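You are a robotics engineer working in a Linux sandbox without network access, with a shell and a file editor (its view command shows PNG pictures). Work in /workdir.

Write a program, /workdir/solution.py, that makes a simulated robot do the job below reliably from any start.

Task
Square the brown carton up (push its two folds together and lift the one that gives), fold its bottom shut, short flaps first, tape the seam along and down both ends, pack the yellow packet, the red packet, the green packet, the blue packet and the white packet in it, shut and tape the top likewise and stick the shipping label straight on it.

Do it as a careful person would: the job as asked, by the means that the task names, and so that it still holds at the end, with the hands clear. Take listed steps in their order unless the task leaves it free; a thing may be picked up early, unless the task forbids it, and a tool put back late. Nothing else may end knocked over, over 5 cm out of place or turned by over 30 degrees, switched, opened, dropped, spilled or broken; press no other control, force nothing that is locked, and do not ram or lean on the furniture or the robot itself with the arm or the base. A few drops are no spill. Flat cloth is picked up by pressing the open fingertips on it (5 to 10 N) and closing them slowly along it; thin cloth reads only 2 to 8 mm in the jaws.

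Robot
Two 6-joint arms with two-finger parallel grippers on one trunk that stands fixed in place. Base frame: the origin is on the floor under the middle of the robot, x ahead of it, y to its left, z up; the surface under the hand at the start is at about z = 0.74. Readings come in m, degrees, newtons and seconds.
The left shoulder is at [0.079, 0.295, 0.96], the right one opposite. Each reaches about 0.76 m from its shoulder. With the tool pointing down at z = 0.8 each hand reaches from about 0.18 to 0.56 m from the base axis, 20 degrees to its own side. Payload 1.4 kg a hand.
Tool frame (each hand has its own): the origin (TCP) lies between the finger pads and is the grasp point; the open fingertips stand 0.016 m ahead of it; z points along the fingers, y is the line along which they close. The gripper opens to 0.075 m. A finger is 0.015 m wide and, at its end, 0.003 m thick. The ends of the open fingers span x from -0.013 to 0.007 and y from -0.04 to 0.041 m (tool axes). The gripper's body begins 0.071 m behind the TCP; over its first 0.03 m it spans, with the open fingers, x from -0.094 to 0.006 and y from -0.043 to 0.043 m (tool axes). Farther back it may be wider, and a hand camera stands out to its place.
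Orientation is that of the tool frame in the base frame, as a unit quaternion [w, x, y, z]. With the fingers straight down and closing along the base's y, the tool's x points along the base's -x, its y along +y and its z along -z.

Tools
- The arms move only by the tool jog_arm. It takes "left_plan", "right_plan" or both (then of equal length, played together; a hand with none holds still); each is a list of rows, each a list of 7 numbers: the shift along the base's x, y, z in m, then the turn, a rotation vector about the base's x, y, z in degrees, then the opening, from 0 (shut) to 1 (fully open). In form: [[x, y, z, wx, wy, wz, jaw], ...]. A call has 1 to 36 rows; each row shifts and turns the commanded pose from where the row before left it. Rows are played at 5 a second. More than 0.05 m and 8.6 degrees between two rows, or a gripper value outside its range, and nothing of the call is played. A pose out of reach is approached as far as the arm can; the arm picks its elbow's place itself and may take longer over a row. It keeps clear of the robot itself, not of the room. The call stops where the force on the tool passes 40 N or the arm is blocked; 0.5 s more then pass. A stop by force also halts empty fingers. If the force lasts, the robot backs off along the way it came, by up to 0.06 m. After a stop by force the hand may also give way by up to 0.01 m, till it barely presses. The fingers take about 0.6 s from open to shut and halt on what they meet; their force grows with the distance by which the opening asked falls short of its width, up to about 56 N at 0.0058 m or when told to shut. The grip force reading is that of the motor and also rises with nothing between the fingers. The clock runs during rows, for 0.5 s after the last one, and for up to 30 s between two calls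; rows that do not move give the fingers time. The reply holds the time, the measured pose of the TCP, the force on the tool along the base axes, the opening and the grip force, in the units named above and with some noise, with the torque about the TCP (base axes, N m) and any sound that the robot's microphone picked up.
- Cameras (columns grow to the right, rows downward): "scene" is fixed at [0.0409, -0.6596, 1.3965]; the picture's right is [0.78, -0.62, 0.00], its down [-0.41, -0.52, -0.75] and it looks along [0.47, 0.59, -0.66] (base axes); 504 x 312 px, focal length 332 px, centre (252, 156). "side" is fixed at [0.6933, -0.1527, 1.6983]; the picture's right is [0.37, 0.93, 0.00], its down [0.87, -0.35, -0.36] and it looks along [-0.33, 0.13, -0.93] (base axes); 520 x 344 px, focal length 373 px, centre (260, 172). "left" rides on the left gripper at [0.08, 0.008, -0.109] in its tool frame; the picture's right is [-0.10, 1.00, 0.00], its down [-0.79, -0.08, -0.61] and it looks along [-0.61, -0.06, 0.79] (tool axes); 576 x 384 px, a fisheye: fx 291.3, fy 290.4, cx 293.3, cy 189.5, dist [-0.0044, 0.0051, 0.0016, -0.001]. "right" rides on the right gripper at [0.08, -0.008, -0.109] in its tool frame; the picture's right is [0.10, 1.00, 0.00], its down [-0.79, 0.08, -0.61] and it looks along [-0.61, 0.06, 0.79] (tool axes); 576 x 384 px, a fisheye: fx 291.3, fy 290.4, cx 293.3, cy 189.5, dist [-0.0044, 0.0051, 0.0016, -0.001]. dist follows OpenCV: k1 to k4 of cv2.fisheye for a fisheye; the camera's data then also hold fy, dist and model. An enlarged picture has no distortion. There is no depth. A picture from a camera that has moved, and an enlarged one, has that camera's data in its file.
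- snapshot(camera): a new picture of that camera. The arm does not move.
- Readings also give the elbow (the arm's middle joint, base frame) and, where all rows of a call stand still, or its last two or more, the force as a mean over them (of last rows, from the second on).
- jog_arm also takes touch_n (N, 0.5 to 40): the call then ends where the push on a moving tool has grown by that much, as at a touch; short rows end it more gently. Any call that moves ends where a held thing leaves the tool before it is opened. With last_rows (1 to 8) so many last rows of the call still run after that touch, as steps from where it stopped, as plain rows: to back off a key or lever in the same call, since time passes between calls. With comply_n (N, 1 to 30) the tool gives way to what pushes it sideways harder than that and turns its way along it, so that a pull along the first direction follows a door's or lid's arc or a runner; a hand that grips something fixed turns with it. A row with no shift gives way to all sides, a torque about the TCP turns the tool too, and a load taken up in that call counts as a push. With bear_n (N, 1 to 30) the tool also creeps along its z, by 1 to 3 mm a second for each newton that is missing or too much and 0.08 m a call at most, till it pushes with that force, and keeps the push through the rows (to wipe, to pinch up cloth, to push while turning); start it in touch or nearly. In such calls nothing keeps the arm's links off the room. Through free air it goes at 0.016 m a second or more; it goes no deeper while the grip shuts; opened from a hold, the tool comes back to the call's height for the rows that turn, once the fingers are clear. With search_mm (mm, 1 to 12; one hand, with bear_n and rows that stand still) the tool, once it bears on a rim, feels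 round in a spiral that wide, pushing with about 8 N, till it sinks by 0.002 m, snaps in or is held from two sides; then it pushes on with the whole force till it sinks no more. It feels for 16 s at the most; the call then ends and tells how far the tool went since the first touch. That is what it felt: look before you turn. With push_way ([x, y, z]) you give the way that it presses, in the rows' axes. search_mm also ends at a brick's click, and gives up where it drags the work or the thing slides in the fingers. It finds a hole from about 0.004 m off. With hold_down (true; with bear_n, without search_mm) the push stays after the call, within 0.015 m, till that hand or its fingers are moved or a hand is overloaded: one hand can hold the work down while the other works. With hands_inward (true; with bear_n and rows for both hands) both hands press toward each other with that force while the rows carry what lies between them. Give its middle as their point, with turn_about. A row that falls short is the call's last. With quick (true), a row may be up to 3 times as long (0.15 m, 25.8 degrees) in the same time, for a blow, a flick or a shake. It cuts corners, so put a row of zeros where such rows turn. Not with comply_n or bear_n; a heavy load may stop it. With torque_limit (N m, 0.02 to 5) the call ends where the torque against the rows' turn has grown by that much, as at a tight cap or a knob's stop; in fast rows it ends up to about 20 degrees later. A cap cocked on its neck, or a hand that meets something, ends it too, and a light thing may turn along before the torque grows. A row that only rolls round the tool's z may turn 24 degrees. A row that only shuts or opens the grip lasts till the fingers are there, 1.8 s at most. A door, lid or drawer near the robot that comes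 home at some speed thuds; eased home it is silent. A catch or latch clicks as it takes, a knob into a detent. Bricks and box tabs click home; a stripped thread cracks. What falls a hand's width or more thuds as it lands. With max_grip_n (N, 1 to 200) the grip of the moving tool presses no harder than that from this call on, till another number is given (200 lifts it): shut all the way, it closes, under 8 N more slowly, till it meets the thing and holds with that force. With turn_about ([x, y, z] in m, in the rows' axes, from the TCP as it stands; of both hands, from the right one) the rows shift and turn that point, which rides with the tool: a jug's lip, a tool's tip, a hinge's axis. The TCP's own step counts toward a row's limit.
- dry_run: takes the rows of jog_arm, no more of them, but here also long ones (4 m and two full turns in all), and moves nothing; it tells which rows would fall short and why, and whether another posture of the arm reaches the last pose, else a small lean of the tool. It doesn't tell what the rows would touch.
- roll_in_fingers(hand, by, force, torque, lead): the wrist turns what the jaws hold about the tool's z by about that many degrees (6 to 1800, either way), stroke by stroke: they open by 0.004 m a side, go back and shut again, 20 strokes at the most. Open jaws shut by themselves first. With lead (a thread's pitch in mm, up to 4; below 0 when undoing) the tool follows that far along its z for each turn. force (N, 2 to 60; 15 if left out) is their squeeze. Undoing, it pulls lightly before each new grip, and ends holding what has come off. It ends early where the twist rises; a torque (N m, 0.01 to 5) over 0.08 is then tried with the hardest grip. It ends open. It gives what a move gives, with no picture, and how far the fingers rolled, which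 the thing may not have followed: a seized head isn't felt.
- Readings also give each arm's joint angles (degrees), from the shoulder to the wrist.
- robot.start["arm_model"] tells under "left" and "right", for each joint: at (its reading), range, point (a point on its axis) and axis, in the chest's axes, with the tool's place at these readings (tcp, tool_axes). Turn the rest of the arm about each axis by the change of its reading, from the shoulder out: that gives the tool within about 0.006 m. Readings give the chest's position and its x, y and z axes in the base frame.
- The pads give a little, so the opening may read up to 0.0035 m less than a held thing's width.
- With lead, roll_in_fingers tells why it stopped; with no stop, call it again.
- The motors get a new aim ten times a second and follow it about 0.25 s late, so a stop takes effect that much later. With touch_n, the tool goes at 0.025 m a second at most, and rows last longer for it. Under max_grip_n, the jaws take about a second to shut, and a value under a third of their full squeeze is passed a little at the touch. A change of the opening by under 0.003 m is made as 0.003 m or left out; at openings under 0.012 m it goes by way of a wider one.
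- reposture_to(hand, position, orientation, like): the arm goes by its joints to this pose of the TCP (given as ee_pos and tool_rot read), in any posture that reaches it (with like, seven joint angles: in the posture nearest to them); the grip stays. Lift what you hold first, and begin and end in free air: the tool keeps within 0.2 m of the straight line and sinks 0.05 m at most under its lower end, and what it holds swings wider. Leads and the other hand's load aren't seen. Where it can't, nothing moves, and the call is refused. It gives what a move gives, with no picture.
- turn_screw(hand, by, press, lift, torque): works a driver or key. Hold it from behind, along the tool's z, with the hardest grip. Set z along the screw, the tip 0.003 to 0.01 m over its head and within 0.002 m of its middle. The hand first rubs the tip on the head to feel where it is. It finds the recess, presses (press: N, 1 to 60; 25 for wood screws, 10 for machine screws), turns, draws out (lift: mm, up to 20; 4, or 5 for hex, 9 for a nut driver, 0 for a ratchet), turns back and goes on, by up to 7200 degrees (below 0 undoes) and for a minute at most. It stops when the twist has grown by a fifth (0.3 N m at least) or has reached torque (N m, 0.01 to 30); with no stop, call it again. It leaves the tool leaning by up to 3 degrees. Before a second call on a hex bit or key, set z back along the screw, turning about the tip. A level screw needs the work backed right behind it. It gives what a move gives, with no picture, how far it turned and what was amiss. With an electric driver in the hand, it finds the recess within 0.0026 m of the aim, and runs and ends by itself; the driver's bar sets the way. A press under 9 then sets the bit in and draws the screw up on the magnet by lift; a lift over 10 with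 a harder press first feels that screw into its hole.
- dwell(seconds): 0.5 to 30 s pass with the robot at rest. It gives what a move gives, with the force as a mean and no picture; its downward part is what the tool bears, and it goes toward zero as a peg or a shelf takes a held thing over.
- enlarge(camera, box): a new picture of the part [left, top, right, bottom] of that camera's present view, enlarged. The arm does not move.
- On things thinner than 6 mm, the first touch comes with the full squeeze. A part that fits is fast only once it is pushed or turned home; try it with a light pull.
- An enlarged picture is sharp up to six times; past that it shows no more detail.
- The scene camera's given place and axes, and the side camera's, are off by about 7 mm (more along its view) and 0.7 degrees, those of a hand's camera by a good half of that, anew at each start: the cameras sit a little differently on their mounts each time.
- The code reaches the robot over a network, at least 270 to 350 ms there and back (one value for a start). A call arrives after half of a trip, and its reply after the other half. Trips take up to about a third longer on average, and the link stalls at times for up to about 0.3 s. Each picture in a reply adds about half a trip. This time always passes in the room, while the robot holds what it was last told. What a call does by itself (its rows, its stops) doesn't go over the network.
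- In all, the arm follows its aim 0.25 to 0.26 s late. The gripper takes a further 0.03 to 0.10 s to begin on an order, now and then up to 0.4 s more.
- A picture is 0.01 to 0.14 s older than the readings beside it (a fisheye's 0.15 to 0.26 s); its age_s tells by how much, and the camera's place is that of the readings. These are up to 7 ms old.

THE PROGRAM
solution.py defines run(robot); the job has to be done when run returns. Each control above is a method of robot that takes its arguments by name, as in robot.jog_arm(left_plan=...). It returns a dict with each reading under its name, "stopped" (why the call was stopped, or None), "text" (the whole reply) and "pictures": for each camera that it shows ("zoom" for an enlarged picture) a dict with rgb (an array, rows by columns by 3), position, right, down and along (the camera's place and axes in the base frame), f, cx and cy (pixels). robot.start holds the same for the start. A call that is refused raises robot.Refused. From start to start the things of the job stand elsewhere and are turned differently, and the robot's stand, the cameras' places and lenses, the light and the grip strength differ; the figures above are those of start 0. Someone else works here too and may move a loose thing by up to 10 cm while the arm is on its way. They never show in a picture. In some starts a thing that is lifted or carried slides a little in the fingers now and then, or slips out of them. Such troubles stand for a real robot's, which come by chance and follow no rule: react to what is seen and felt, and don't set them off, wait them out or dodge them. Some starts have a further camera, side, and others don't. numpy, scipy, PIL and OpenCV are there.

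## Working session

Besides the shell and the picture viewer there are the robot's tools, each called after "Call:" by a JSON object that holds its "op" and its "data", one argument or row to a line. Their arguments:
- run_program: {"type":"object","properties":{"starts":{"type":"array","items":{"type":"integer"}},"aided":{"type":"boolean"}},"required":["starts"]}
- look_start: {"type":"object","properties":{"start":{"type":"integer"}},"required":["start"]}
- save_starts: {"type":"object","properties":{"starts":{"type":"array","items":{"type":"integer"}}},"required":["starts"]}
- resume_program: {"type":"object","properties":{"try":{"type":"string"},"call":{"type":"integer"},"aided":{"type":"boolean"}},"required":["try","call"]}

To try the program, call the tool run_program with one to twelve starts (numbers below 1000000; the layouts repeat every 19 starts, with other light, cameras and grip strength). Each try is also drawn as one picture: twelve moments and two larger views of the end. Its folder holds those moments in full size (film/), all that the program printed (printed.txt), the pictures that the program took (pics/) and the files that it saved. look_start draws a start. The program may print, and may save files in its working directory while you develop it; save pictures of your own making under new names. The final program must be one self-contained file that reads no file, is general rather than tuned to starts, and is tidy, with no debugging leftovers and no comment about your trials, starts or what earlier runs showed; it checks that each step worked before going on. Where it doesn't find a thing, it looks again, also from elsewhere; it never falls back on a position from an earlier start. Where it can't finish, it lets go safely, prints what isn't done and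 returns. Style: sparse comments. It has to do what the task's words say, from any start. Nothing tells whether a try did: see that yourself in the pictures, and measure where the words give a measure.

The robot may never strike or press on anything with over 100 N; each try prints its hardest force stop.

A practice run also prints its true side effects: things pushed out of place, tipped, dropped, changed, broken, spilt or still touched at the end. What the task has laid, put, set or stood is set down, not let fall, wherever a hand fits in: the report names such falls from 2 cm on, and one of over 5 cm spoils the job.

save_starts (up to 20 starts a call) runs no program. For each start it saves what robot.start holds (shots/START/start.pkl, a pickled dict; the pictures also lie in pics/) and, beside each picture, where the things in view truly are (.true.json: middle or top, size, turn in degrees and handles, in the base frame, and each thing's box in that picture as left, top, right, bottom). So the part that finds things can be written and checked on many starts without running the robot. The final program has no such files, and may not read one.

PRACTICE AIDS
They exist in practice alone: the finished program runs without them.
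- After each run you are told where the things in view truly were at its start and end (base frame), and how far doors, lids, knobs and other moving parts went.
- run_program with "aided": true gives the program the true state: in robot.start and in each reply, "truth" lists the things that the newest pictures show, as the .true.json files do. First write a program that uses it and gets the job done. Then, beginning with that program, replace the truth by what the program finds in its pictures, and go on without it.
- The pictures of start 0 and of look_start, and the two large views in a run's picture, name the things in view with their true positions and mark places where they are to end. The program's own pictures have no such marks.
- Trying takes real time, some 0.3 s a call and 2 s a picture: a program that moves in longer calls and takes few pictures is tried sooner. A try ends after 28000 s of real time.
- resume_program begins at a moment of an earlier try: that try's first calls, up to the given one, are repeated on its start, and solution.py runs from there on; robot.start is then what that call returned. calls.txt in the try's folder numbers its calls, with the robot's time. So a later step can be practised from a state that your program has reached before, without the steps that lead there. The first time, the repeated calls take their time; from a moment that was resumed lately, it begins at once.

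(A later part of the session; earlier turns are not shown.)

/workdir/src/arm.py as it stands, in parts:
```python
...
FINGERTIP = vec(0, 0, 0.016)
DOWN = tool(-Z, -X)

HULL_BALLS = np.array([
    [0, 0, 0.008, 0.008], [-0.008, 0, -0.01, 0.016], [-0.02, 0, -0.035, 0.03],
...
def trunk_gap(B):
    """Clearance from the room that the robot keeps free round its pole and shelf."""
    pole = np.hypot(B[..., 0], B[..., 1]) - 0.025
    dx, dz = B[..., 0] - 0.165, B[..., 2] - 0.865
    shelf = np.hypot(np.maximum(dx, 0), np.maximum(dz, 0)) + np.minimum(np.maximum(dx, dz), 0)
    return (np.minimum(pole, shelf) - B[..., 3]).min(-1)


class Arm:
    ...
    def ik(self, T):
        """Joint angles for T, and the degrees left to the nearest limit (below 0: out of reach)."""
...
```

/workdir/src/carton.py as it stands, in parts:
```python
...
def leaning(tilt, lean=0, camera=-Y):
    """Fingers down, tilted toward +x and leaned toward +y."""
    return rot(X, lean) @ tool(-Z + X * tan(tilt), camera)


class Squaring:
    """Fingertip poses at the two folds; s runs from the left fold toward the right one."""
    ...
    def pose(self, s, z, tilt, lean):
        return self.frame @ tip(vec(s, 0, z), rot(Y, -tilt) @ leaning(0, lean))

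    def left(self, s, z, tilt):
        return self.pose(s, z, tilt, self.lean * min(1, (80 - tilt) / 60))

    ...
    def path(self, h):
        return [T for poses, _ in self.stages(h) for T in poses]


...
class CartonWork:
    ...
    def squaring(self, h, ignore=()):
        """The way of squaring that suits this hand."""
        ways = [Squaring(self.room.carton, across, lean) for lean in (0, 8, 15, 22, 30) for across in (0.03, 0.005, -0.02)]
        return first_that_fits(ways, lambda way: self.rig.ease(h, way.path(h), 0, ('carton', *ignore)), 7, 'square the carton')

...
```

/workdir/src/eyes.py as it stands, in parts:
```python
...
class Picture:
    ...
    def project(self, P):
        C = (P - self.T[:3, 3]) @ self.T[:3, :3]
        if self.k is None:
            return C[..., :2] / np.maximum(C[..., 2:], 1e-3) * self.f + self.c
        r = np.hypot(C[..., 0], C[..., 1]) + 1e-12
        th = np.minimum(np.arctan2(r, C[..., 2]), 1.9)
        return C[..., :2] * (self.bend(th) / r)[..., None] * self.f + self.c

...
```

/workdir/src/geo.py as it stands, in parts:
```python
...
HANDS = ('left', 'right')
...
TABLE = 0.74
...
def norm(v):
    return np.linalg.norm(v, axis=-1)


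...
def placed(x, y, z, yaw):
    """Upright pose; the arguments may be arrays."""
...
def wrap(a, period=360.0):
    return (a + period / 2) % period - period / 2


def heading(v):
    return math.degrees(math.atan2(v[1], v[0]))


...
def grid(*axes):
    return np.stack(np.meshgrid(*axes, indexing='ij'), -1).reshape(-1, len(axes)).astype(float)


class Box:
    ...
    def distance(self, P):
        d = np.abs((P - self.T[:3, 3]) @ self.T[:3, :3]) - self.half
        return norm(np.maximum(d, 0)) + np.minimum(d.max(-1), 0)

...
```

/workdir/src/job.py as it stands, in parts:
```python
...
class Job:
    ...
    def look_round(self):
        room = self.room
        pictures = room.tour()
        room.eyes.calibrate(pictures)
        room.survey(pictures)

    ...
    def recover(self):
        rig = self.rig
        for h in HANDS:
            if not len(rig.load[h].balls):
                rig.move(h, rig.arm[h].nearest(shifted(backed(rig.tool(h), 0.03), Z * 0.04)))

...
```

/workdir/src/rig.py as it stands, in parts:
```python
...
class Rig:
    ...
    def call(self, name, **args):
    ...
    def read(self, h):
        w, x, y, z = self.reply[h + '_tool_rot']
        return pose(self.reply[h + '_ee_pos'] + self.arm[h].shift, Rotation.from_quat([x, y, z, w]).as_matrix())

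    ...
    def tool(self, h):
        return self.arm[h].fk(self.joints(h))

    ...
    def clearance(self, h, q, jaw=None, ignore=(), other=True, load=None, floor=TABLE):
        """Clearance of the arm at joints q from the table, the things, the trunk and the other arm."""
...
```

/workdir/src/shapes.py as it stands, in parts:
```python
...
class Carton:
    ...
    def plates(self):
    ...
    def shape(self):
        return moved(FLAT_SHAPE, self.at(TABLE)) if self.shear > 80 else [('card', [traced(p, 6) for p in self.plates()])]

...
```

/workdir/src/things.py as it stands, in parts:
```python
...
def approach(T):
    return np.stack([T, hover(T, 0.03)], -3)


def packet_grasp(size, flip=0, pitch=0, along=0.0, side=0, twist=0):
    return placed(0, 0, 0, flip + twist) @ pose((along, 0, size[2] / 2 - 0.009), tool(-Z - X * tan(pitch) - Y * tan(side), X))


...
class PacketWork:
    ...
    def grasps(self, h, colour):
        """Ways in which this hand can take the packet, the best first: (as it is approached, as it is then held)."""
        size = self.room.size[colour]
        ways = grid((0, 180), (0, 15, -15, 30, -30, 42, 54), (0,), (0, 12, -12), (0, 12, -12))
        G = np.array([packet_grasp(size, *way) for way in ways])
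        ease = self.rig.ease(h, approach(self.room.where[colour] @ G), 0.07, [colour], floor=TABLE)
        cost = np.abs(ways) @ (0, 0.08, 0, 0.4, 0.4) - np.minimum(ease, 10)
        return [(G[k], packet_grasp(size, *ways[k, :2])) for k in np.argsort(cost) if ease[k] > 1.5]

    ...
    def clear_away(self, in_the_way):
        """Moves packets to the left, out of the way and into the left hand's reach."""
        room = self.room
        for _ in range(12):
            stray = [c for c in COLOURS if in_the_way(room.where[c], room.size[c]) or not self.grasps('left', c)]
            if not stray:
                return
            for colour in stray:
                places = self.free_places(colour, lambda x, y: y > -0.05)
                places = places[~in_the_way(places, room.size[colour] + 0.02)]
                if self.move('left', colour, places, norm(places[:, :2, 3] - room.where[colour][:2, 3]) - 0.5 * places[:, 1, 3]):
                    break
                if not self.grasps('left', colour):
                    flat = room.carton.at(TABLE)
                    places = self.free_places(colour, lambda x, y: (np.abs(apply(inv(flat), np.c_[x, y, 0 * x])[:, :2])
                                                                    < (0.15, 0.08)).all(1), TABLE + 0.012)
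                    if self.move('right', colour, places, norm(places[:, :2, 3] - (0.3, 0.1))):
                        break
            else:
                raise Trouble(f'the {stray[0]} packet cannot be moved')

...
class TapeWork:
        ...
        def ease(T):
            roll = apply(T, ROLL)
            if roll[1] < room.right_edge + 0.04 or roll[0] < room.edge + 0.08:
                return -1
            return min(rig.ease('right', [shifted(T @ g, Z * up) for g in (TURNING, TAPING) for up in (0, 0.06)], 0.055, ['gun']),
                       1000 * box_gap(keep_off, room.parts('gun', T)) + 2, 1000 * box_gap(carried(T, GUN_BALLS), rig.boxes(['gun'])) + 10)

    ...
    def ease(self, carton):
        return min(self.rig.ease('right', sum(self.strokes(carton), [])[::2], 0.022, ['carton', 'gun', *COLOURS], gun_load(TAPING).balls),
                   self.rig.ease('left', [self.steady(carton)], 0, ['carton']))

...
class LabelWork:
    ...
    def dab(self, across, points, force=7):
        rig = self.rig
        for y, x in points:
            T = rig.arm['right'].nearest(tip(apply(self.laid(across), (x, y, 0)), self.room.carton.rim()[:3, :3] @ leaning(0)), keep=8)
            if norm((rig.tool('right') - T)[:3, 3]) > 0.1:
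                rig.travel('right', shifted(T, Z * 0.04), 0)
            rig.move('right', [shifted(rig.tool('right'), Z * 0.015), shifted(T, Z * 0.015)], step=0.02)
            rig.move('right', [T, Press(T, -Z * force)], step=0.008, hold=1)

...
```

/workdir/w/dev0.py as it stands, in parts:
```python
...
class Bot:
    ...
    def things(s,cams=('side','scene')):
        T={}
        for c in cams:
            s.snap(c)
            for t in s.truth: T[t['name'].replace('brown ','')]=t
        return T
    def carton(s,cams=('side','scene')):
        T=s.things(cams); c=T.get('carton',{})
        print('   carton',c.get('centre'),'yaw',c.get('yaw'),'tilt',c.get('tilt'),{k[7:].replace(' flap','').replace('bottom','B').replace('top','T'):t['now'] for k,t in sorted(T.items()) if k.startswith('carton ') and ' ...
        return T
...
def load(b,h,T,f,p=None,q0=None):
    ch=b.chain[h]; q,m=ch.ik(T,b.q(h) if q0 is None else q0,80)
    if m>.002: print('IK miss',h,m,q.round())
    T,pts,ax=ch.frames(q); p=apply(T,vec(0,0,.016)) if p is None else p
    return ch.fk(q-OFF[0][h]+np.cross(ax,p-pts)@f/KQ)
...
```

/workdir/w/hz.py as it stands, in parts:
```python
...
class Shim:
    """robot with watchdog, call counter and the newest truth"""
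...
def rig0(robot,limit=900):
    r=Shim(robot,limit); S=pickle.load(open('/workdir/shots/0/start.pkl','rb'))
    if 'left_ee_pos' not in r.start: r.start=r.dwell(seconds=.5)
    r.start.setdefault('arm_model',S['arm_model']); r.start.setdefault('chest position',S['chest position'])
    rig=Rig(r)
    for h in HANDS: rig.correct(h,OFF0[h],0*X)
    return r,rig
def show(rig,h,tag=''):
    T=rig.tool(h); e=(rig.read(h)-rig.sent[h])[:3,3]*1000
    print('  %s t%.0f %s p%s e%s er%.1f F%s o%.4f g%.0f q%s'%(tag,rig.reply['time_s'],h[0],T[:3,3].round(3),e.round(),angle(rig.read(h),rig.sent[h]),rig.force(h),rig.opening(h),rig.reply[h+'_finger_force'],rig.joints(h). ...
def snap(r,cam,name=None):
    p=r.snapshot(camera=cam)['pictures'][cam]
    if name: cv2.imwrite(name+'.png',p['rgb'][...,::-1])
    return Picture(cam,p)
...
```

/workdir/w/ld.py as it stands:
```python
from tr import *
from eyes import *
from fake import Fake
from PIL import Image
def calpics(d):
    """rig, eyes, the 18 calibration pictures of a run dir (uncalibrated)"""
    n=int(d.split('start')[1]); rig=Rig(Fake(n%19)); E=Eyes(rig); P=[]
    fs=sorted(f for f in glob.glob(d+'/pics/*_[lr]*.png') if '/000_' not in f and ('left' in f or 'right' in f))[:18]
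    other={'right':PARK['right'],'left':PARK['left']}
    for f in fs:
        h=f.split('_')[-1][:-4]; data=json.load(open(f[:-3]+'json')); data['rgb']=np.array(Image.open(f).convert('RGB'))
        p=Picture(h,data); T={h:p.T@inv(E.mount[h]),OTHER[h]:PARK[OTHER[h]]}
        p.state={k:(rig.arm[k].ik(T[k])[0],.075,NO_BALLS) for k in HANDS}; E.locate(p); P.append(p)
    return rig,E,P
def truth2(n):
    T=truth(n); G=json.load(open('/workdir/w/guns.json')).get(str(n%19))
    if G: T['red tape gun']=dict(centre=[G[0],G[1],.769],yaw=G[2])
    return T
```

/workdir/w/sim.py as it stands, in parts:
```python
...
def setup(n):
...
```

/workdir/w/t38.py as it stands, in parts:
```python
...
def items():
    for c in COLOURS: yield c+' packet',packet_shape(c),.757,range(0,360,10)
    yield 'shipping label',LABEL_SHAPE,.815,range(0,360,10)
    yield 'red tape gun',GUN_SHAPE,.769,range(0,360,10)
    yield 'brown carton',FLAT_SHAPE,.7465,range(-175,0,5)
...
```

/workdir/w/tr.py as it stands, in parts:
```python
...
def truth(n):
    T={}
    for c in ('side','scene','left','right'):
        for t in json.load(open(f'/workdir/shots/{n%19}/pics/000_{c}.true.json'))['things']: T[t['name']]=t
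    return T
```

Call:
{"op": "run_program", "data": {
  "starts": [0],
  "aided": true
}}

```text
start 0: the program ran to its end; ended at 9 s after 17 calls; force stops 0; side effects: none; picture: runs/066_start0/film.png
truly, at the start (base frame, m): brown carton middle [0.377, -0.099, 0.742], turned -89.0 degrees; yellow packet middle [0.328, 0.108, 0.757], turned 93.0 degrees; brown carton inside top [0.332, -0.1, 0.828], turned -89.0 degrees; red packet middle [0.227, 0.166, 0.757], turned 83.0 degrees; green packet middle [0.424, 0.13, 0.757], turned -78.0 degrees; blue packet middle [0.408, 0.246, 0.757], turned 23.0 degrees; white packet middle [0.558, 0.033, 0.757], turned -92.0 degrees; shipping label middle [0.582, 0.194, 0.815], turned -97.0 degrees; brown carton left bottom flap middle [0.286, -0.066, 0.749], turned to 0.0 degrees (shut 90.0, open 0.0); brown carton front bottom flap middle [0.283, -0.101, 0.742], turned to 0.0 degrees (shut 90.0, open 0.0); brown carton left wall middle [0.376, -0.064, 0.749], turned to 2.0 degrees (shut 90.0, open 0.0); brown carton back bottom flap middle [0.286, -0.271, 0.752], turned to 0.0 degrees (shut 90.0, open 0.0); brown carton left top flap middle [0.466, -0.062, 0.749], turned to 0.0 degrees (shut 90.0, open 0.0); label feeder middle [0.608, 0.191, 0.777], turned -97.0 degrees; brown carton front top flap middle [0.471, -0.097, 0.742], turned to 0.0 degrees (shut 90.0, open 0.0); brown carton back wall middle [0.38, -0.269, 0.752], turned to 178.0 degrees (shut 90.0, open 0.0)
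truly, at the end (base frame, m): brown carton middle [0.377, -0.099, 0.742], turned -89.0 degrees; yellow packet middle [0.328, 0.108, 0.757], turned 93.0 degrees; brown carton inside top [0.332, -0.1, 0.828], turned -89.0 degrees; red packet middle [0.227, 0.166, 0.757], turned 83.0 degrees; green packet middle [0.424, 0.13, 0.757], turned -78.0 degrees; blue packet middle [0.408, 0.246, 0.757], turned 23.0 degrees; white packet middle [0.558, 0.033, 0.757], turned -92.0 degrees; shipping label middle [0.582, 0.194, 0.815], turned -97.0 degrees; red tape gun middle [0.34, -0.472, 0.769], turned 5.0 degrees; brown carton right bottom flap middle [0.291, -0.306, 0.745], turned to -0.0 degrees (shut 90.0, open 0.0); brown carton back bottom flap middle [0.286, -0.271, 0.752], turned to 0.0 degrees (shut 90.0, open 0.0); brown carton back wall middle [0.38, -0.269, 0.752], turned to 178.0 degrees (shut 90.0, open 0.0); label feeder middle [0.608, 0.191, 0.777], turned -97.0 degrees; brown carton left wall middle [0.376, -0.064, 0.749], turned to 2.0 degrees (shut 90.0, open 0.0); brown carton left bottom flap middle [0.286, -0.066, 0.749], turned to 0.0 degrees (shut 90.0, open 0.0); black pommel middle [0.443, 0.498, 0.754], turned 180.0 degrees
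truly, parts that move: brown carton left bottom flap turns from 90 (shut) to 0 (open) degrees: 0 at the start, 0 to 0 on the way, 0 at the end; brown carton front bottom flap turns from 90 (shut) to 0 (open) degrees: 0 at the start, 0 to 0 on the way, 0 at the end; brown carton left wall turns from 90 (shut) to 0 (open) degrees: 2 at the start, 2 to 2 on the way, 2 at the end; brown carton back bottom flap turns from 90 (shut) to 0 (open) degrees: 0 at the start, 0 to 0 on the way, 0 at the end; brown carton left top flap turns from 90 (shut) to 0 (open) degrees: 0 at the start, 0 to 0 on the way, 0 at the end; brown carton front top flap turns from 90 (shut) to 0 (open) degrees: 0 at the start, 0 to 0 on the way, 0 at the end; brown carton back wall turns from 90 (shut) to 0 (open) degrees: 178 at the start, 178 to 178 on the way, 178 at the end; brown carton back top flap turns from 90 (shut) to 0 (open) degrees: 0 at the start, 0 to 0 on the way, 0 at the end
```

```bash
cd $(/workdir/last); cat log.txt
```

```text
TURN 4 0.33 -0.4 [ 0.146  -0.4299  0.8264  0.017 ] -0.413 (row 22: the arm would meet the robot's body; shor
TURN 4 0.3 -0.4 [ 0.116  -0.4299  0.8264  0.017 ] -0.413 (row 22: the arm would meet the robot's body; shor
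TURN 4 0.27 -0.4 [ 0.086  -0.4299  0.8264  0.017 ] -0.413 (row 22: the arm would meet the robot's body; shor
TURN 4 0.24 -0.465 [ 0.1606 -0.4505  0.8203  0.011 ] -0.44 (row 9: the arm would meet the robot's body; short
TURN 40 0.33 free
TURN 40 0.3 free
TURN 40 0.27 free
TURN 40 0.24 -0.415 [ 0.1738 -0.4464  0.8037  0.0095] -0.437 (row 19: the arm would meet the robot's body; shor
TAPE 40 0.33 free
TAPE 40 0.3 free
TAPE 40 0.27 -0.39 [ 0.1731 -0.4452  0.812   0.011 ] -0.434 (row 24: the arm would meet the robot's body; shor
TAPE 40 0.24 -0.415 [ 0.1676 -0.4516  0.7991  0.0095] -0.442 (row 19: the arm would meet the robot's body; shor
DOWN 0 0.33 free
DOWN 0 0.3 -0.485 [ 0.155 -0.448  0.86   0.011] -0.437 (row 13: the arm would meet the robot's body; shor
DOWN 0 0.27 -0.485 [ 0.125 -0.448  0.86   0.011] -0.437 (row 13: the arm would meet the robot's body; shor
DOWN 0 0.24 -0.49 [ 0.095 -0.453  0.86   0.011] -0.442 (row 12: the arm would meet the robot's body; shor
```

```bash
cd /workdir; python3 - <<'E'
s=open('src/arm.py').read()
s=s.replace('''    dx, dz = B[..., 0] - 0.165, B[..., 2] - 0.865
    shelf = np.hypot(np.maximum(dx, 0), np.maximum(dz, 0)) + np.minimum(np.maximum(dx, dz), 0)
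    return (np.minimum(pole, shelf) - B[..., 3]).min(-1)''','''    return (np.minimum(pole, SHELF.distance(B[..., :3])) - B[..., 3]).min(-1)''')
s=s.replace("DOWN = tool(-Z, -X)\n","DOWN = tool(-Z, -X)\nSHELF = Box(pose((0, 0, 0.465)), (0.33, 0.876, 0.8))\n")
open('src/arm.py','w').write(s)
s=open('src/things.py').read()
s=s.replace("[:3, :3] @ leaning(0)), keep=8)","[:3, :3] @ leaning(-15)), keep=8)")
open('src/things.py','w').write(s)
E
cd w; cat > t50.py <<'E'
from sim import *
for n in (4,6,15,18):
    f,J=setup(n); r=J.rig; R=J.room; P=J.packets
    size=PACKET
    ways = grid((0, 180), (0, 15, -15, 30, -30, 42, 54,64), (0,), (0, 12, -12,24,-24), (0, 12, -12))
    G = np.array([packet_grasp(size, *way) for way in ways])
    for h in HANDS:
        T=approach(R.where['white'] @ G); q,m=r.arm[h].ik(T); m=m.min(-1); e=r.ease(h,T,.07,['white'],floor=TABLE)
        k=e.argmax(); print(n,h,'reach',m.max().round(1),ways[m.argmax()],'ease',e.max().round(1),ways[k],{name:(1000*r.clearance(h,q[m.argmax()],.07,[x for x in r.things if x!=name],False,floor=0)).min().round() for name in r.things})
f,J=setup(16); r=J.rig; R=J.room
for lean in (0,15,30):
  for across in (.03,-.02):
    P=np.array(Squaring(R.carton,across,lean).path('left')); q,m=r.arm['left'].ik(P); print(lean,across,m.min().round(),m.argmin(),{name:(1000*r.clearance('left',q,0,[x for x in r.things if x!=name],False,floor=0)).min().round() for name in list(r.things)+['-']})
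E
python3 t50.py
```

```text
4 left reach -42.3 [ 0. 64.  0. 24. 12.] ease -42.3 [ 0. 64.  0. 24. 12.] {'gun': np.float64(95.0), 'yellow': np.float64(95.0), 'red': np.float64(95.0), 'green': np.float64(80.0), 'blue': np.float64(95.0), 'white': np.float64(-3.0), 'label': np.float64(-36.0), 'carton': np.float64(12.0), 'leaflet': np.float64(83.0)}
4 right reach 47.7 [180.  64.   0. -24. -12.] ease -0.6 [180.  54.   0. -12.   0.] {'gun': np.float64(154.0), 'yellow': np.float64(154.0), 'red': np.float64(154.0), 'green': np.float64(142.0), 'blue': np.float64(154.0), 'white': np.float64(0.0), 'label': np.float64(112.0), 'carton': np.float64(-18.0), 'leaflet': np.float64(52.0)}
6 left reach 44.5 [180.  64.   0.  24.  12.] ease -1.8 [180.  64.   0. -12.  12.] {'gun': np.float64(131.0), 'yellow': np.float64(131.0), 'red': np.float64(131.0), 'green': np.float64(55.0), 'blue': np.float64(70.0), 'white': np.float64(0.0), 'label': np.float64(26.0), 'carton': np.float64(-4.0), 'leaflet': np.float64(51.0)}
6 right reach 49.2 [  0.  15.   0. -24. -12.] ease -0.7 [180.  42.   0.  12.  12.] {'gun': np.float64(177.0), 'yellow': np.float64(177.0), 'red': np.float64(177.0), 'green': np.float64(74.0), 'blue': np.float64(150.0), 'white': np.float64(-0.0), 'label': np.float64(50.0), 'carton': np.float64(-5.0), 'leaflet': np.float64(49.0)}
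15 left reach 49.7 [ 0. 54.  0. 24. 12.] ease 8.1 [ 0. 54.  0.  0. 12.] {'gun': np.float64(138.0), 'yellow': np.float64(138.0), 'red': np.float64(138.0), 'green': np.float64(36.0), 'blue': np.float64(138.0), 'white': np.float64(-0.0), 'label': np.float64(16.0), 'carton': np.float64(9.0), 'leaflet': np.float64(53.0)}
15 right reach 62.9 [180.  15.   0. -24. -12.] ease 10.2 [180.  42.   0.   0. -12.] {'gun': np.float64(214.0), 'yellow': np.float64(159.0), 'red': np.float64(214.0), 'green': np.float64(63.0), 'blue': np.float64(191.0), 'white': np.float64(-0.0), 'label': np.float64(57.0), 'carton': np.float64(11.0), 'leaflet': np.float64(53.0)}
18 left reach -61.4 [180.  64.   0.  24.  12.] ease -61.4 [180.  64.   0.  24.  12.] {'gun': np.float64(77.0), 'yellow': np.float64(77.0), 'red': np.float64(77.0), 'green': np.float64(8.0), 'blue': np.float64(24.0), 'white': np.float64(-1.0), 'label': np.float64(8.0), 'carton': np.float64(-4.0), 'leaflet': np.float64(77.0)}
18 right reach 23.0 [  0.  64.   0. -24. -12.] ease -3.0 [  0.  54.   0. -24. -12.] {'gun': np.float64(144.0), 'yellow': np.float64(144.0), 'red': np.float64(144.0), 'green': np.float64(86.0), 'blue': np.float64(144.0), 'white': np.float64(0.0), 'label': np.float64(78.0), 'carton': np.float64(5.0), 'leaflet': np.float64(51.0)}
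0 0.03 11.0 26 {'gun': np.float64(-7.0), 'yellow': np.float64(-7.0), 'red': np.float64(-7.0), 'green': np.float64(-7.0), 'blue': np.float64(-7.0), 'white': np.float64(-7.0), 'label': np.float64(-7.0), 'carton': np.float64(-7.0), 'leaflet': np.float64(-7.0), '-': np.float64(-7.0)}
0 -0.02 6.0 26 {'gun': np.float64(-44.0), 'yellow': np.float64(-44.0), 'red': np.float64(-44.0), 'green': np.float64(-44.0), 'blue': np.float64(-44.0), 'white': np.float64(-44.0), 'label': np.float64(-44.0), 'carton': np.float64(-44.0), 'leaflet': np.float64(-44.0), '-': np.float64(-44.0)}
15 0.03 9.0 26 {'gun': np.float64(-33.0), 'yellow': np.float64(-33.0), 'red': np.float64(-33.0), 'green': np.float64(-33.0), 'blue': np.float64(-33.0), 'white': np.float64(-33.0), 'label': np.float64(-33.0), 'carton': np.float64(-33.0), 'leaflet': np.float64(-33.0), '-': np.float64(-33.0)}
15 -0.02 4.0 26 {'gun': np.float64(-49.0), 'yellow': np.float64(-49.0), 'red': np.float64(-49.0), 'green': np.float64(-49.0), 'blue': np.float64(-49.0), 'white': np.float64(-49.0), 'label': np.float64(-49.0), 'carton': np.float64(-49.0), 'leaflet': np.float64(-49.0), '-': np.float64(-49.0)}
30 0.03 7.0 26 {'gun': np.float64(-50.0), 'yellow': np.float64(-50.0), 'red': np.float64(-50.0), 'green': np.float64(-50.0), 'blue': np.float64(-50.0), 'white': np.float64(-50.0), 'label': np.float64(-50.0), 'carton': np.float64(-50.0), 'leaflet': np.float64(-50.0), '-': np.float64(-50.0)}
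30 -0.02 3.0 26 {'gun': np.float64(-77.0), 'yellow': np.float64(-77.0), 'red': np.float64(-77.0), 'green': np.float64(-77.0), 'blue': np.float64(-77.0), 'white': np.float64(-77.0), 'label': np.float64(-77.0), 'carton': np.float64(-77.0), 'leaflet': np.float64(-77.0), '-': np.float64(-77.0)}
```

```bash
cd /workdir; python3 - <<'E'
s=open('src/carton.py').read()
s=s.replace("return self.pose(s, z, tilt, self.lean * min(1, (80 - tilt) / 60))","return self.pose(s, z, tilt, self.lean * ((80 - tilt) / 60 if self.lean > 0 else (tilt - 20) / 46))")
s=s.replace("for lean in (0, 8, 15, 22, 30) for across","for lean in (0, 8, -8, 15, -15, 22, 30) for across")
open('src/carton.py','w').write(s)
s=open('src/things.py').read()
s=s.replace('''def packet_grasp(size, flip=0, pitch=0, along=0.0, side=0, twist=0):
    return placed(0, 0, 0, flip + twist) @ pose((along, 0, size[2] / 2 - 0.009), tool(-Z - X * tan(pitch) - Y * tan(side), X))''','''def packet_grasp(size, flip=0, pitch=0, along=0.0, deep=0.009, side=0, twist=0):
    return placed(0, 0, 0, flip + twist) @ pose((along, 0, size[2] / 2 - deep), tool(-Z - X * tan(pitch) - Y * tan(side), X))''')
s=s.replace("(0,), (0, 12, -12), (0, 12, -12))","(0,), (0.009, 0.002), (0, 12, -12), (0, 12, -12))")
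s=s.replace("(0, 0.08, 0, 0.4, 0.4)","(0, 0.08, 0, -700, 0.4, 0.4)").replace("*ways[k, :2])","*ways[k, :4])")
s=s.replace("                if not self.grasps('left', colour):\n","                if room.where[colour][0, 3] > room.carton.x + 0.1:\n")
open('src/things.py','w').write(s)
E
cd w; (timeout 550 python3 sim.py 0 4 6 7 13 14  > /tmp/s1.txt 2>&1 &  timeout 550 python3 sim.py 15 16 17 18 1 > /tmp/s2.txt 2>&1; wait); cat /tmp/s1.txt /tmp/s2.txt
```

```text
0 | lW | | | | | slide(0.42 -0.18 -75) | | rY | lR rR | lG rG | lB rB | lW rW | slide(0.42 -0.16 -45) | | | | t [886] cpu 15
4 | lY rW lW | | | slide(0.41 -0.16 -40) | | slide(0.42 -0.18 -75) | | lY rY | lR rR | lG rG | lB rB | lW rW | slide(0.42 -0.16 -45) | | | | t [971] cpu 14
6 | lY lG rW lW | | | | | slide(0.42 -0.18 -75) | | lY rY | rR | lG rG | lB rB | lW rW | slide(0.42 -0.16 -45) | | | | t [960] cpu 16
7 FAIL sticking the label on : there is no room to take the label ['stick:324', 'f1:27', 'first_that_fits:14', 'require:26']
7 | lW | | slide(0.36 -0.28 -90) | | | slide(0.42 -0.18 -75) | | lY rY | rR | lG rG | lB rB | lW rW | tape it 9 slide(0.42 -0.14 -45) | | t [811] cpu 14
13 | lG rW lW | | slide(0.36 -0.26 -90) | | | slide(0.42 -0.18 -75) | | lY rY | lR rR | lG rG | lB rB | lW rW | slide(0.42 -0.16 -45) | | | | t [976] cpu 18
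14 | lG rW lW | | slide(0.36 -0.26 -90) | | | slide(0.42 -0.18 -75) | | lY rY | rR | lG rG | lB rB | lW rW | slide(0.42 -0.16 -45) | | | | t [947] cpu 17
15 FAIL making room : the white packet cannot be moved ['make_room:49', 'clear_away:116']
15 lay the tape 4 | lY lG rW t [21] cpu 4
16 FAIL making room : there is no room to square the carton ['make_room:41', 'hand_sweep:30', 'squaring:135', 'f1:27', 'first_that_fits:14', 'require:26']
16 | t [21] cpu 0
17 | lG | | slide(0.41 -0.20 -80) | | | slide(0.42 -0.18 -75) | | rY | lR rR | lG rG | lB rB | lW rW | slide(0.42 -0.16 -45) | | | | t [896] cpu 15
18 FAIL making room : the white packet cannot be moved ['make_room:49', 'clear_away:116']
18 lay the tape 4 | lY lG t [21] cpu 2
1 | | | slide(0.41 -0.20 -80) | | | slide(0.42 -0.18 -75) | | lY rY | lR rR | lG rG | lB rB | lW rW | slide(0.42 -0.16 -45) | | | | t [905] cpu 14
```

```bash
cd /workdir; mkdir -p states; cat > w/real.py <<'E'
"""dev harness: runs the job's steps on the simulator, logs belief against truth, saves states for resume"""
from hz import *
import job as jobm, room as roomm, traceback
from job import *
S=os.getcwd().split('start')[-1]
PARTS=lambda J:dict(job=J,rig=J.rig,room=J.room,eyes=J.room.eyes,carton=J.carton,packets=J.packets,tape=J.tape,label=J.label)
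REFS=('robot','rig','room','eyes','packets','tape','label')
def dump(J): return {k:{a:b for a,b in o.__dict__.items() if a not in REFS and not(k=='job' and a=='carton') and not callable(b)} for k,o in PARTS(J).items()}
def restore(J,D):
    for k,o in PARTS(J).items(): o.__dict__.update(D[k])
def fresh(r,since=8): return {k:t for k,t in r.truth.items() if t['at']>=r.time-since}
def cartonerr(r,c,since=8):
    T=fresh(r,since); P=c.plates().mean(1)[::3]; d=[]; s=''
    for k,t in T.items():
        if k=='brown carton' or (k.startswith('brown carton') and k.endswith('wall')):
            e=P-vec(*t['centre']); d.append(e[norm(e).argmin()])
    if d: s+='err%s'%(1000*np.mean(d,0)).round().astype(int)
    if 'brown carton' in T: s+=' dyaw%.1f tilt%s'%(wrap(c.yaw-T['brown carton']['yaw'],180),T['brown carton'].get('tilt'))
    return s+' '+' '.join('%s=%d'%(k[13:].replace(' flap','').replace(' bottom','B').replace(' top','T').replace(' wall','W').replace('ight','').replace('eft','').replace('ront','').replace('ack',''),round(t['now'])) for k,t in sorted(T.items()) if k.startswith('brown carton ') and 'now' in t and abs(t['now'])>2)
def cs(c): return '(%.3f %.3f %.0f sh%.0f %s%s e%.0f n%.0f f%.0f)'%(c.x,c.y,c.yaw,c.shear,'S' if c.standing else 'L','F' if c.floored else '',c.ends,c.near,c.far)
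NAMES={'gun':'red tape gun','label':'shipping label',**{c:c+' packet' for c in COLOURS}}
def thingerr(r,name,T,since=8):
    t=fresh(r,since).get(NAMES[name])
    return 'err%s dyaw%.1f'%((1000*(T[:3,3]-vec(*t['centre']))).round().astype(int),wrap(heading(T[:,0])-t['yaw'],180))+(' tilt%s'%t['tilt'] if t.get('tilt') else '') if t else 'no truth'
def overlay(p,shape):
    im=p.rgb.copy(); im[p.hidden]=im[p.hidden]//2
    for _,polys in shape:
        for q in polys: cv2.polylines(im,[np.rint(np.clip(p.project(q),-3000,3000)*16).astype(np.int32)],True,(0,255,0),1,cv2.LINE_AA,4)
    return im[...,::-1]
def bare(pics):
    import copy; out=[copy.copy(p) for p in pics]
    for p in out: p.colours=None
    return out
def spy(J,r):
    R=J.room; fc=R.fit_carton; po=R.pick_out
    def fit_carton(pictures,guesses,*a,**k):
        t0=time.process_time(); ok=fc(pictures,guesses,*a,**k); c=R.carton
        print('  #%d fit %s q%.2f'%(r.n,ok,R.quality),cs(c),cartonerr(r,c,60 if len(pictures)>4 else 12),'cpu%.1f'%(time.process_time()-t0))
        cv2.imwrite('fit%d.jpg'%r.n,np.hstack([overlay(p,c.shape()) for p in pictures[-3:]]))
        pickle.dump((bare(pictures),guesses,a,k,dump(J),fresh(r,12)),open('fit%d.pkl'%r.n,'wb'))
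        return ok
    def pick_out(name,pictures,*a,**k):
        ok=po(name,pictures,*a,**k)
        print('  #%d see %s %s'%(r.n,name,ok),R.where[name][:2,3].round(3) if ok else '',thingerr(r,name,R.where[name],90 if len(pictures)>4 else 8) if ok else '')
        if len(pictures)<5: pickle.dump((bare(pictures),name,a,k,dump(J),fresh(r,12)),open('see%d.pkl'%r.n,'wb'))
        return ok
    R.fit_carton,R.pick_out=fit_carton,pick_out
def glance(r,tag):
    ims=[snap(r,c).rgb for c in r.cams]; cv2.imwrite('step_%s.jpg'%tag,np.hstack([i[:312] for i in ims])[...,::-1])
def begin(robot,limit=3000):
    r=Shim(robot,limit); os.makedirs('/workdir/states/'+S,exist_ok=True)
    if 'arm_model' in r.start and r.time<1: r.first=dict(r.start); J=Job(r); k=0
    else:
        if 'time_s' not in r.start: raise SystemExit('no time in start')
        k,r.n,r.first,D=pickle.load(open('/workdir/states/%s/%.1f.pkl'%(S,r.time),'rb')); r.start=r.first; J=Job(r); restore(J,D)
    r.cams=[c for c in('side','scene') if c in r.first['pictures']]
    spy(J,r); return r,J,k
def mark(r,J,k,tag=''):
    J.rig.call('dwell',seconds=.5)
    pickle.dump((k,r.n,r.first,dump(J)),open('/workdir/states/%s/%.1f.pkl'%(S,r.time),'wb')); print('== step %d %s call %d t%.0f'%(k,tag,r.n,r.time))
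def go(robot,upto=99,tries=1,hook=None):
    r,J,k0=begin(robot)
    if hook: hook(r,J)
    steps=J.steps()
    for k in range(k0,min(upto+1,len(steps))):
        what,step,*a=steps[k]
        if k>k0: mark(r,J,k,what)
        ok=False
        for _ in range(tries):
            try: step(*a); ok=True; break
            except Trouble as e:
                print('!! TROUBLE',what,':',e,[l.name+':%d'%l.lineno for l in traceback.extract_tb(e.__traceback__)[1:]],'call',r.n); glance(r,'trouble%d'%r.n)
                for h in HANDS: show(J.rig,h)
                if tries>1:
                    try: J.recover()
                    except Trouble as e: print('!! in recover',e)
        glance(r,k)
        if J.room.carton and k>2: print('   now',cs(J.room.carton),cartonerr(r,J.room.carton,3))
        if k==0 and ok: R=J.room; print('   edge %.3f right %.3f wood %.3f leaflet'%(R.edge,R.right_edge,R.wood),J.rig.things['leaflet'][0].T[:2,3].round(2),'agree',R.eyes.agreeing.astype(int)); pickle.dump(dump(J),open('/workdir/states/survey%d.pkl'%(int(S)%19),'wb'))
        if not ok: print('STOPPED at step',k); return r,J
    mark(r,J,k+1,'end'); return r,J
E
cat > solution.py <<'E'
import sys; sys.path.insert(0,'/workdir/w')
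import real
def run(robot): real.go(robot)
E
```

```text
(no output)
```

Call:
{"op": "run_program", "data": {
  "starts": [0,1,2,3],
  "aided": true
}}

```text
start 0: the program ran to its end; ended at 331 s after 134 calls; force stops 0; side effects: none; picture: runs/067_start0/film.png
truly, at the start (base frame, m): brown carton middle [0.377, -0.099, 0.742], turned -89.0 degrees; yellow packet middle [0.328, 0.108, 0.757], turned 93.0 degrees; brown carton inside top [0.332, -0.1, 0.828], turned -89.0 degrees; red packet middle [0.227, 0.166, 0.757], turned 83.0 degrees; green packet middle [0.424, 0.13, 0.757], turned -78.0 degrees; blue packet middle [0.408, 0.246, 0.757], turned 23.0 degrees; white packet middle [0.558, 0.033, 0.757], turned -92.0 degrees; shipping label middle [0.582, 0.194, 0.815], turned -97.0 degrees; brown carton left bottom flap middle [0.286, -0.066, 0.749], turned to 0.0 degrees (shut 90.0, open 0.0); brown carton front bottom flap middle [0.283, -0.101, 0.742], turned to 0.0 degrees (shut 90.0, open 0.0); brown carton left wall middle [0.376, -0.064, 0.749], turned to 2.0 degrees (shut 90.0, open 0.0); brown carton back bottom flap middle [0.286, -0.271, 0.752], turned to 0.0 degrees (shut 90.0, open 0.0); brown carton left top flap middle [0.466, -0.062, 0.749], turned to 0.0 degrees (shut 90.0, open 0.0); label feeder middle [0.608, 0.191, 0.777], turned -97.0 degrees; brown carton front top flap middle [0.471, -0.097, 0.742], turned to 0.0 degrees (shut 90.0, open 0.0); brown carton back wall middle [0.38, -0.269, 0.752], turned to 178.0 degrees (shut 90.0, open 0.0)
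truly, at the end (base frame, m): brown carton middle [0.502, -0.265, 0.876], turned 1.0 degrees; yellow packet middle [0.328, 0.108, 0.757], turned 93.0 degrees; brown carton inside top [0.501, -0.178, 0.921], turned 1.0 degrees; red packet middle [0.227, 0.166, 0.757], turned 83.0 degrees; green packet middle [0.424, 0.13, 0.757], turned -78.0 degrees; blue packet middle [0.408, 0.246, 0.757], turned 23.0 degrees; white packet middle [0.561, 0.323, 0.757], turned 39.0 degrees; shipping label middle [0.582, 0.194, 0.815], turned -97.0 degrees; brown carton left bottom flap middle [0.366, -0.182, 0.966], turned to -1.2 degrees (shut 90.0, open 0.0); brown carton front bottom flap middle [0.502, -0.265, 0.97], turned to 0.6 degrees (shut 90.0, open 0.0); brown carton left wall middle [0.367, -0.182, 0.876], turned to 98.0 degrees (shut 90.0, open 0.0); brown carton back bottom flap middle [0.475, -0.087, 0.97], turned to -8.6 degrees (shut 90.0, open 0.0); brown carton right bottom flap middle [0.611, -0.177, 0.966], turned to -0.0 degrees (shut 90.0, open 0.0); brown carton back wall middle [0.475, -0.093, 0.876], turned to 82.0 degrees (shut 90.0, open 0.0); brown carton left top flap middle [0.368, -0.181, 0.787], turned to 1.1 degrees (shut 90.0, open 0.0); brown carton front top flap middle [0.502, -0.264, 0.783], turned to 1.2 degrees (shut 90.0, open 0.0)
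truly, parts that move: brown carton left bottom flap turns from 90 (shut) to 0 (open) degrees: 0 at the start, -1.2 to 0 on the way, -1.2 at the end; brown carton front bottom flap turns from 90 (shut) to 0 (open) degrees: 0 at the start, 0 to 0.7 on the way, 0.6 at the end; brown carton left wall turns from 90 (shut) to 0 (open) degrees: 2 at the start, 2 to 135 on the way, 98 at the end; brown carton back bottom flap turns from 90 (shut) to 0 (open) degrees: 0 at the start, -11 to 0.1 on the way, -8.6 at the end; brown carton left top flap turns from 90 (shut) to 0 (open) degrees: 0 at the start, 0 to 2.2 on the way, 1.1 at the end; brown carton front top flap turns from 90 (shut) to 0 (open) degrees: 0 at the start, 0 to 1.2 on the way, 1.2 at the end; brown carton back wall turns from 90 (shut) to 0 (open) degrees: 178 at the start, 45 to 178 on the way, 82 at the end; brown carton back top flap turns from 90 (shut) to 0 (open) degrees: 0 at the start, -1.4 to 0 on the way, -0.4 at the end

start 1: the program ran to its end; ended at 149 s after 65 calls; force stops 0; side effects: none; picture: runs/067_start1/film.png
truly, at the start (base frame, m): brown carton middle [0.355, -0.03, 0.742], turned -90.0 degrees; yellow packet middle [0.341, 0.302, 0.757], turned -126.0 degrees; brown carton inside top [0.31, -0.03, 0.828], turned -90.0 degrees; red packet middle [0.24, 0.337, 0.757], turned -79.0 degrees; green packet middle [0.291, 0.174, 0.757], turned 50.0 degrees; blue packet middle [0.453, 0.346, 0.757], turned 87.0 degrees; white packet middle [0.54, 0.055, 0.757], turned -88.0 degrees; shipping label middle [0.55, 0.215, 0.815], turned -90.0 degrees; brown carton left bottom flap middle [0.265, 0.005, 0.749], turned to 0.0 degrees (shut 90.0, open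 0.0); brown carton front bottom flap middle [0.261, -0.03, 0.742], turned to 0.0 degrees (shut 90.0, open 0.0); brown carton left wall middle [0.355, 0.005, 0.749], turned to 2.0 degrees (shut 90.0, open 0.0); brown carton left top flap middle [0.445, 0.005, 0.749], turned to 0.0 degrees (shut 90.0, open 0.0); brown carton front top flap middle [0.449, -0.03, 0.742], turned to 0.0 degrees (shut 90.0, open 0.0); brown carton back bottom flap middle [0.261, -0.2, 0.752], turned to 0.0 degrees (shut 90.0, open 0.0); brown carton back wall middle [0.355, -0.2, 0.752], turned to 178.0 degrees (shut 90.0, open 0.0); brown carton right bottom flap middle [0.265, -0.235, 0.745], turned to -0.0 degrees (shut 90.0, open 0.0)
truly, at the end (base frame, m): brown carton middle [0.355, -0.03, 0.742], turned -90.0 degrees; yellow packet middle [0.341, 0.302, 0.757], turned -126.0 degrees; brown carton inside top [0.31, -0.03, 0.828], turned -90.0 degrees; red packet middle [0.24, 0.337, 0.757], turned -79.0 degrees; green packet middle [0.291, 0.174, 0.757], turned 50.0 degrees; blue packet middle [0.453, 0.346, 0.757], turned 87.0 degrees; white packet middle [0.54, 0.055, 0.757], turned -88.0 degrees; shipping label middle [0.55, 0.215, 0.815], turned -90.0 degrees; brown carton back bottom flap middle [0.261, -0.2, 0.752], turned to 0.0 degrees (shut 90.0, open 0.0); brown carton back wall middle [0.355, -0.2, 0.752], turned to 178.0 degrees (shut 90.0, open 0.0); brown carton left wall middle [0.355, 0.005, 0.749], turned to 2.0 degrees (shut 90.0, open 0.0); brown carton left bottom flap middle [0.265, 0.005, 0.749], turned to 0.0 degrees (shut 90.0, open 0.0); brown carton left top flap middle [0.445, 0.005, 0.749], turned to 0.0 degrees (shut 90.0, open 0.0); brown carton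 front bottom flap middle [0.261, -0.03, 0.742], turned to 0.0 degrees (shut 90.0, open 0.0); red tape gun middle [0.376, -0.474, 0.769], turned 29.0 degrees; brown carton front top flap middle [0.449, -0.03, 0.742], turned to 0.0 degrees (shut 90.0, open 0.0)
truly, parts that move: brown carton left bottom flap turns from 90 (shut) to 0 (open) degrees: 0 at the start, 0 to 0 on the way, 0 at the end; brown carton front bottom flap turns from 90 (shut) to 0 (open) degrees: 0 at the start, 0 to 0 on the way, 0 at the end; brown carton left wall turns from 90 (shut) to 0 (open) degrees: 2 at the start, 2 to 2 on the way, 2 at the end; brown carton left top flap turns from 90 (shut) to 0 (open) degrees: 0 at the start, 0 to 0 on the way, 0 at the end; brown carton front top flap turns from 90 (shut) to 0 (open) degrees: 0 at the start, 0 to 0 on the way, 0 at the end; brown carton back bottom flap turns from 90 (shut) to 0 (open) degrees: 0 at the start, 0 to 0 on the way, 0 at the end; brown carton back wall turns from 90 (shut) to 0 (open) degrees: 178 at the start, 178 to 178 on the way, 178 at the end; brown carton right bottom flap turns from 90 (shut) to 0 (open) degrees: -0 at the start, -0 to -0 on the way, -0 at the end

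start 2: the program ran to its end; ended at 171 s after 72 calls; force stops 0; side effects: none; picture: runs/067_start2/film.png
truly, at the start (base frame, m): brown carton middle [0.405, -0.08, 0.742], turned -90.0 degrees; yellow packet middle [0.305, 0.13, 0.757], turned 0.0 degrees; brown carton inside top [0.36, -0.08, 0.828], turned -90.0 degrees; red packet middle [0.31, 0.275, 0.757], turned 36.0 degrees; green packet middle [0.452, 0.084, 0.757], turned 176.0 degrees; blue packet middle [0.477, 0.249, 0.757], turned -111.0 degrees; white packet middle [0.594, -0.065, 0.757], turned 83.0 degrees; shipping label middle [0.6, 0.165, 0.815], turned -90.0 degrees; red tape gun middle [0.418, -0.467, 0.769], turned 4.0 degrees; brown carton right bottom flap middle [0.315, -0.285, 0.745], turned to -0.0 degrees (shut 90.0, open 0.0); brown carton back bottom flap middle [0.311, -0.25, 0.752], turned to 0.0 degrees (shut 90.0, open 0.0); brown carton back wall middle [0.405, -0.25, 0.752], turned to 178.0 degrees (shut 90.0, open 0.0); brown carton back top flap middle [0.499, -0.25, 0.752], turned to 0.0 degrees (shut 90.0, open 0.0); brown carton left bottom flap middle [0.315, -0.045, 0.749], turned to 0.0 degrees (shut 90.0, open 0.0); brown carton left wall middle [0.405, -0.045, 0.749], turned to 2.0 degrees (shut 90.0, open 0.0); label feeder middle [0.626, 0.165, 0.777], turned -90.0 degrees
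truly, at the end (base frame, m): brown carton middle [0.405, -0.08, 0.742], turned -90.0 degrees; yellow packet middle [0.305, 0.13, 0.757], turned 0.0 degrees; brown carton inside top [0.36, -0.08, 0.828], turned -90.0 degrees; red packet middle [0.31, 0.275, 0.757], turned 36.0 degrees; green packet middle [0.407, 0.17, 0.757], turned 121.0 degrees; blue packet middle [0.477, 0.249, 0.757], turned -111.0 degrees; white packet middle [0.594, -0.065, 0.757], turned 83.0 degrees; shipping label middle [0.6, 0.165, 0.815], turned -90.0 degrees; brown carton front top flap middle [0.499, -0.08, 0.742], turned to 0.0 degrees (shut 90.0, open 0.0); brown carton left top flap middle [0.495, -0.045, 0.749], turned to 0.0 degrees (shut 90.0, open 0.0); brown carton left wall middle [0.405, -0.045, 0.749], turned to 2.0 degrees (shut 90.0, open 0.0); brown carton back top flap middle [0.499, -0.25, 0.752], turned to 0.0 degrees (shut 90.0, open 0.0); carton leaflet middle [0.754, -0.195, 0.873], turned -90.0 degrees; label feeder middle [0.626, 0.165, 0.777], turned -90.0 degrees; brown carton back wall middle [0.405, -0.25, 0.752], turned to 178.0 degrees (shut 90.0, open 0.0); brown carton left bottom flap middle [0.315, -0.045, 0.749], turned to 0.0 degrees (shut 90.0, open 0.0)
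truly, parts that move: brown carton right bottom flap turns from 90 (shut) to 0 (open) degrees: -0 at the start, -0 to -0 on the way, -0 at the end; brown carton back bottom flap turns from 90 (shut) to 0 (open) degrees: 0 at the start, 0 to 0 on the way, 0 at the end; brown carton back wall turns from 90 (shut) to 0 (open) degrees: 178 at the start, 178 to 178 on the way, 178 at the end; brown carton back top flap turns from 90 (shut) to 0 (open) degrees: 0 at the start, 0 to 0 on the way, 0 at the end; brown carton left bottom flap turns from 90 (shut) to 0 (open) degrees: 0 at the start, 0 to 0 on the way, 0 at the end; brown carton left wall turns from 90 (shut) to 0 (open) degrees: 2 at the start, 2 to 2 on the way, 2 at the end; brown carton front bottom flap turns from 90 (shut) to 0 (open) degrees: 0 at the start, 0 to 0 on the way, 0 at the end; brown carton left top flap turns from 90 (shut) to 0 (open) degrees: 0 at the start, 0 to 0 on the way, 0 at the end

start 3: the program ran to its end; ended at 268 s after 112 calls; force stops 1, the hardest at 40 N; side effects: ct carton right is still touched; ct carton left is still touched; picture: runs/067_start3/film.png
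truly, at the start (base frame, m): brown carton middle [0.455, -0.18, 0.742], turned -90.0 degrees; yellow packet middle [0.308, 0.021, 0.757], turned -112.0 degrees; brown carton inside top [0.41, -0.18, 0.828], turned -90.0 degrees; red packet middle [0.329, 0.141, 0.757], turned -51.0 degrees; green packet middle [0.418, -0.001, 0.757], turned 178.0 degrees; blue packet middle [0.511, 0.062, 0.757], turned -84.0 degrees; white packet middle [0.648, -0.167, 0.757], turned -111.0 degrees; shipping label middle [0.65, 0.065, 0.815], turned -90.0 degrees; brown carton left bottom flap middle [0.365, -0.145, 0.749], turned to 0.0 degrees (shut 90.0, open 0.0); brown carton front bottom flap middle [0.361, -0.18, 0.742], turned to 0.0 degrees (shut 90.0, open 0.0); brown carton left wall middle [0.455, -0.145, 0.749], turned to 2.0 degrees (shut 90.0, open 0.0); brown carton back bottom flap middle [0.361, -0.35, 0.752], turned to 0.0 degrees (shut 90.0, open 0.0); brown carton left top flap middle [0.545, -0.145, 0.749], turned to 0.0 degrees (shut 90.0, open 0.0); brown carton right bottom flap middle [0.365, -0.385, 0.745], turned to -0.0 degrees (shut 90.0, open 0.0); brown carton back wall middle [0.455, -0.35, 0.752], turned to 178.0 degrees (shut 90.0, open 0.0); brown carton front top flap middle [0.549, -0.18, 0.742], turned to 0.0 degrees (shut 90.0, open 0.0)
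truly, at the end (base frame, m): yellow packet middle [0.429, 0.103, 0.757], turned -120.0 degrees; brown carton inside top [0.404, -0.122, 0.867], turned -87.0 degrees; red packet middle [0.329, 0.141, 0.757], turned -51.0 degrees; green packet middle [0.403, 0.203, 0.757], turned -140.0 degrees; blue packet middle [0.511, 0.062, 0.757], turned -84.0 degrees; white packet middle [0.522, 0.175, 0.757], turned -1.0 degrees; shipping label middle [0.65, 0.065, 0.815], turned -90.0 degrees; brown carton left wall middle [0.448, -0.116, 0.779], turned to 2.1 degrees (shut 90.0, open 0.0); brown carton right wall middle [0.459, -0.341, 0.864], turned to 2.1 degrees (shut 90.0, open 0.0); brown carton left bottom flap middle [0.358, -0.121, 0.78], turned to 0.2 degrees (shut 90.0, open 0.0); brown carton back wall middle [0.457, -0.306, 0.858], turned to 177.9 degrees (shut 90.0, open 0.0); brown carton right bottom flap middle [0.369, -0.345, 0.864], turned to -0.0 degrees (shut 90.0, open 0.0); brown carton right top flap middle [0.549, -0.336, 0.863], turned to -0.0 degrees (shut 90.0, open 0.0); brown carton left top flap middle [0.537, -0.112, 0.779], turned to 0.0 degrees (shut 90.0, open 0.0); brown carton front bottom flap middle [0.356, -0.156, 0.786], turned to 0.0 degrees (shut 90.0, open 0.0); brown carton back bottom flap middle [0.364, -0.31, 0.858], turned to 0.0 degrees (shut 90.0, open 0.0)
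truly, parts that move: brown carton left bottom flap turns from 90 (shut) to 0 (open) degrees: 0 at the start, 0 to 0.3 on the way, 0.2 at the end; brown carton front bottom flap turns from 90 (shut) to 0 (open) degrees: 0 at the start, 0 to 0 on the way, 0 at the end; brown carton left wall turns from 90 (shut) to 0 (open) degrees: 2 at the start, 2 to 2.1 on the way, 2.1 at the end; brown carton back bottom flap turns from 90 (shut) to 0 (open) degrees: 0 at the start, 0 to 0 on the way, 0 at the end; brown carton left top flap turns from 90 (shut) to 0 (open) degrees: 0 at the start, 0 to 0 on the way, 0 at the end; brown carton right bottom flap turns from 90 (shut) to 0 (open) degrees: -0 at the start, -0 to -0 on the way, -0 at the end; brown carton back wall turns from 90 (shut) to 0 (open) degrees: 178 at the start, 177.9 to 178 on the way, 177.9 at the end; brown carton front top flap turns from 90 (shut) to 0 (open) degrees: 0 at the start, 0 to 0 on the way, 0 at the end
```

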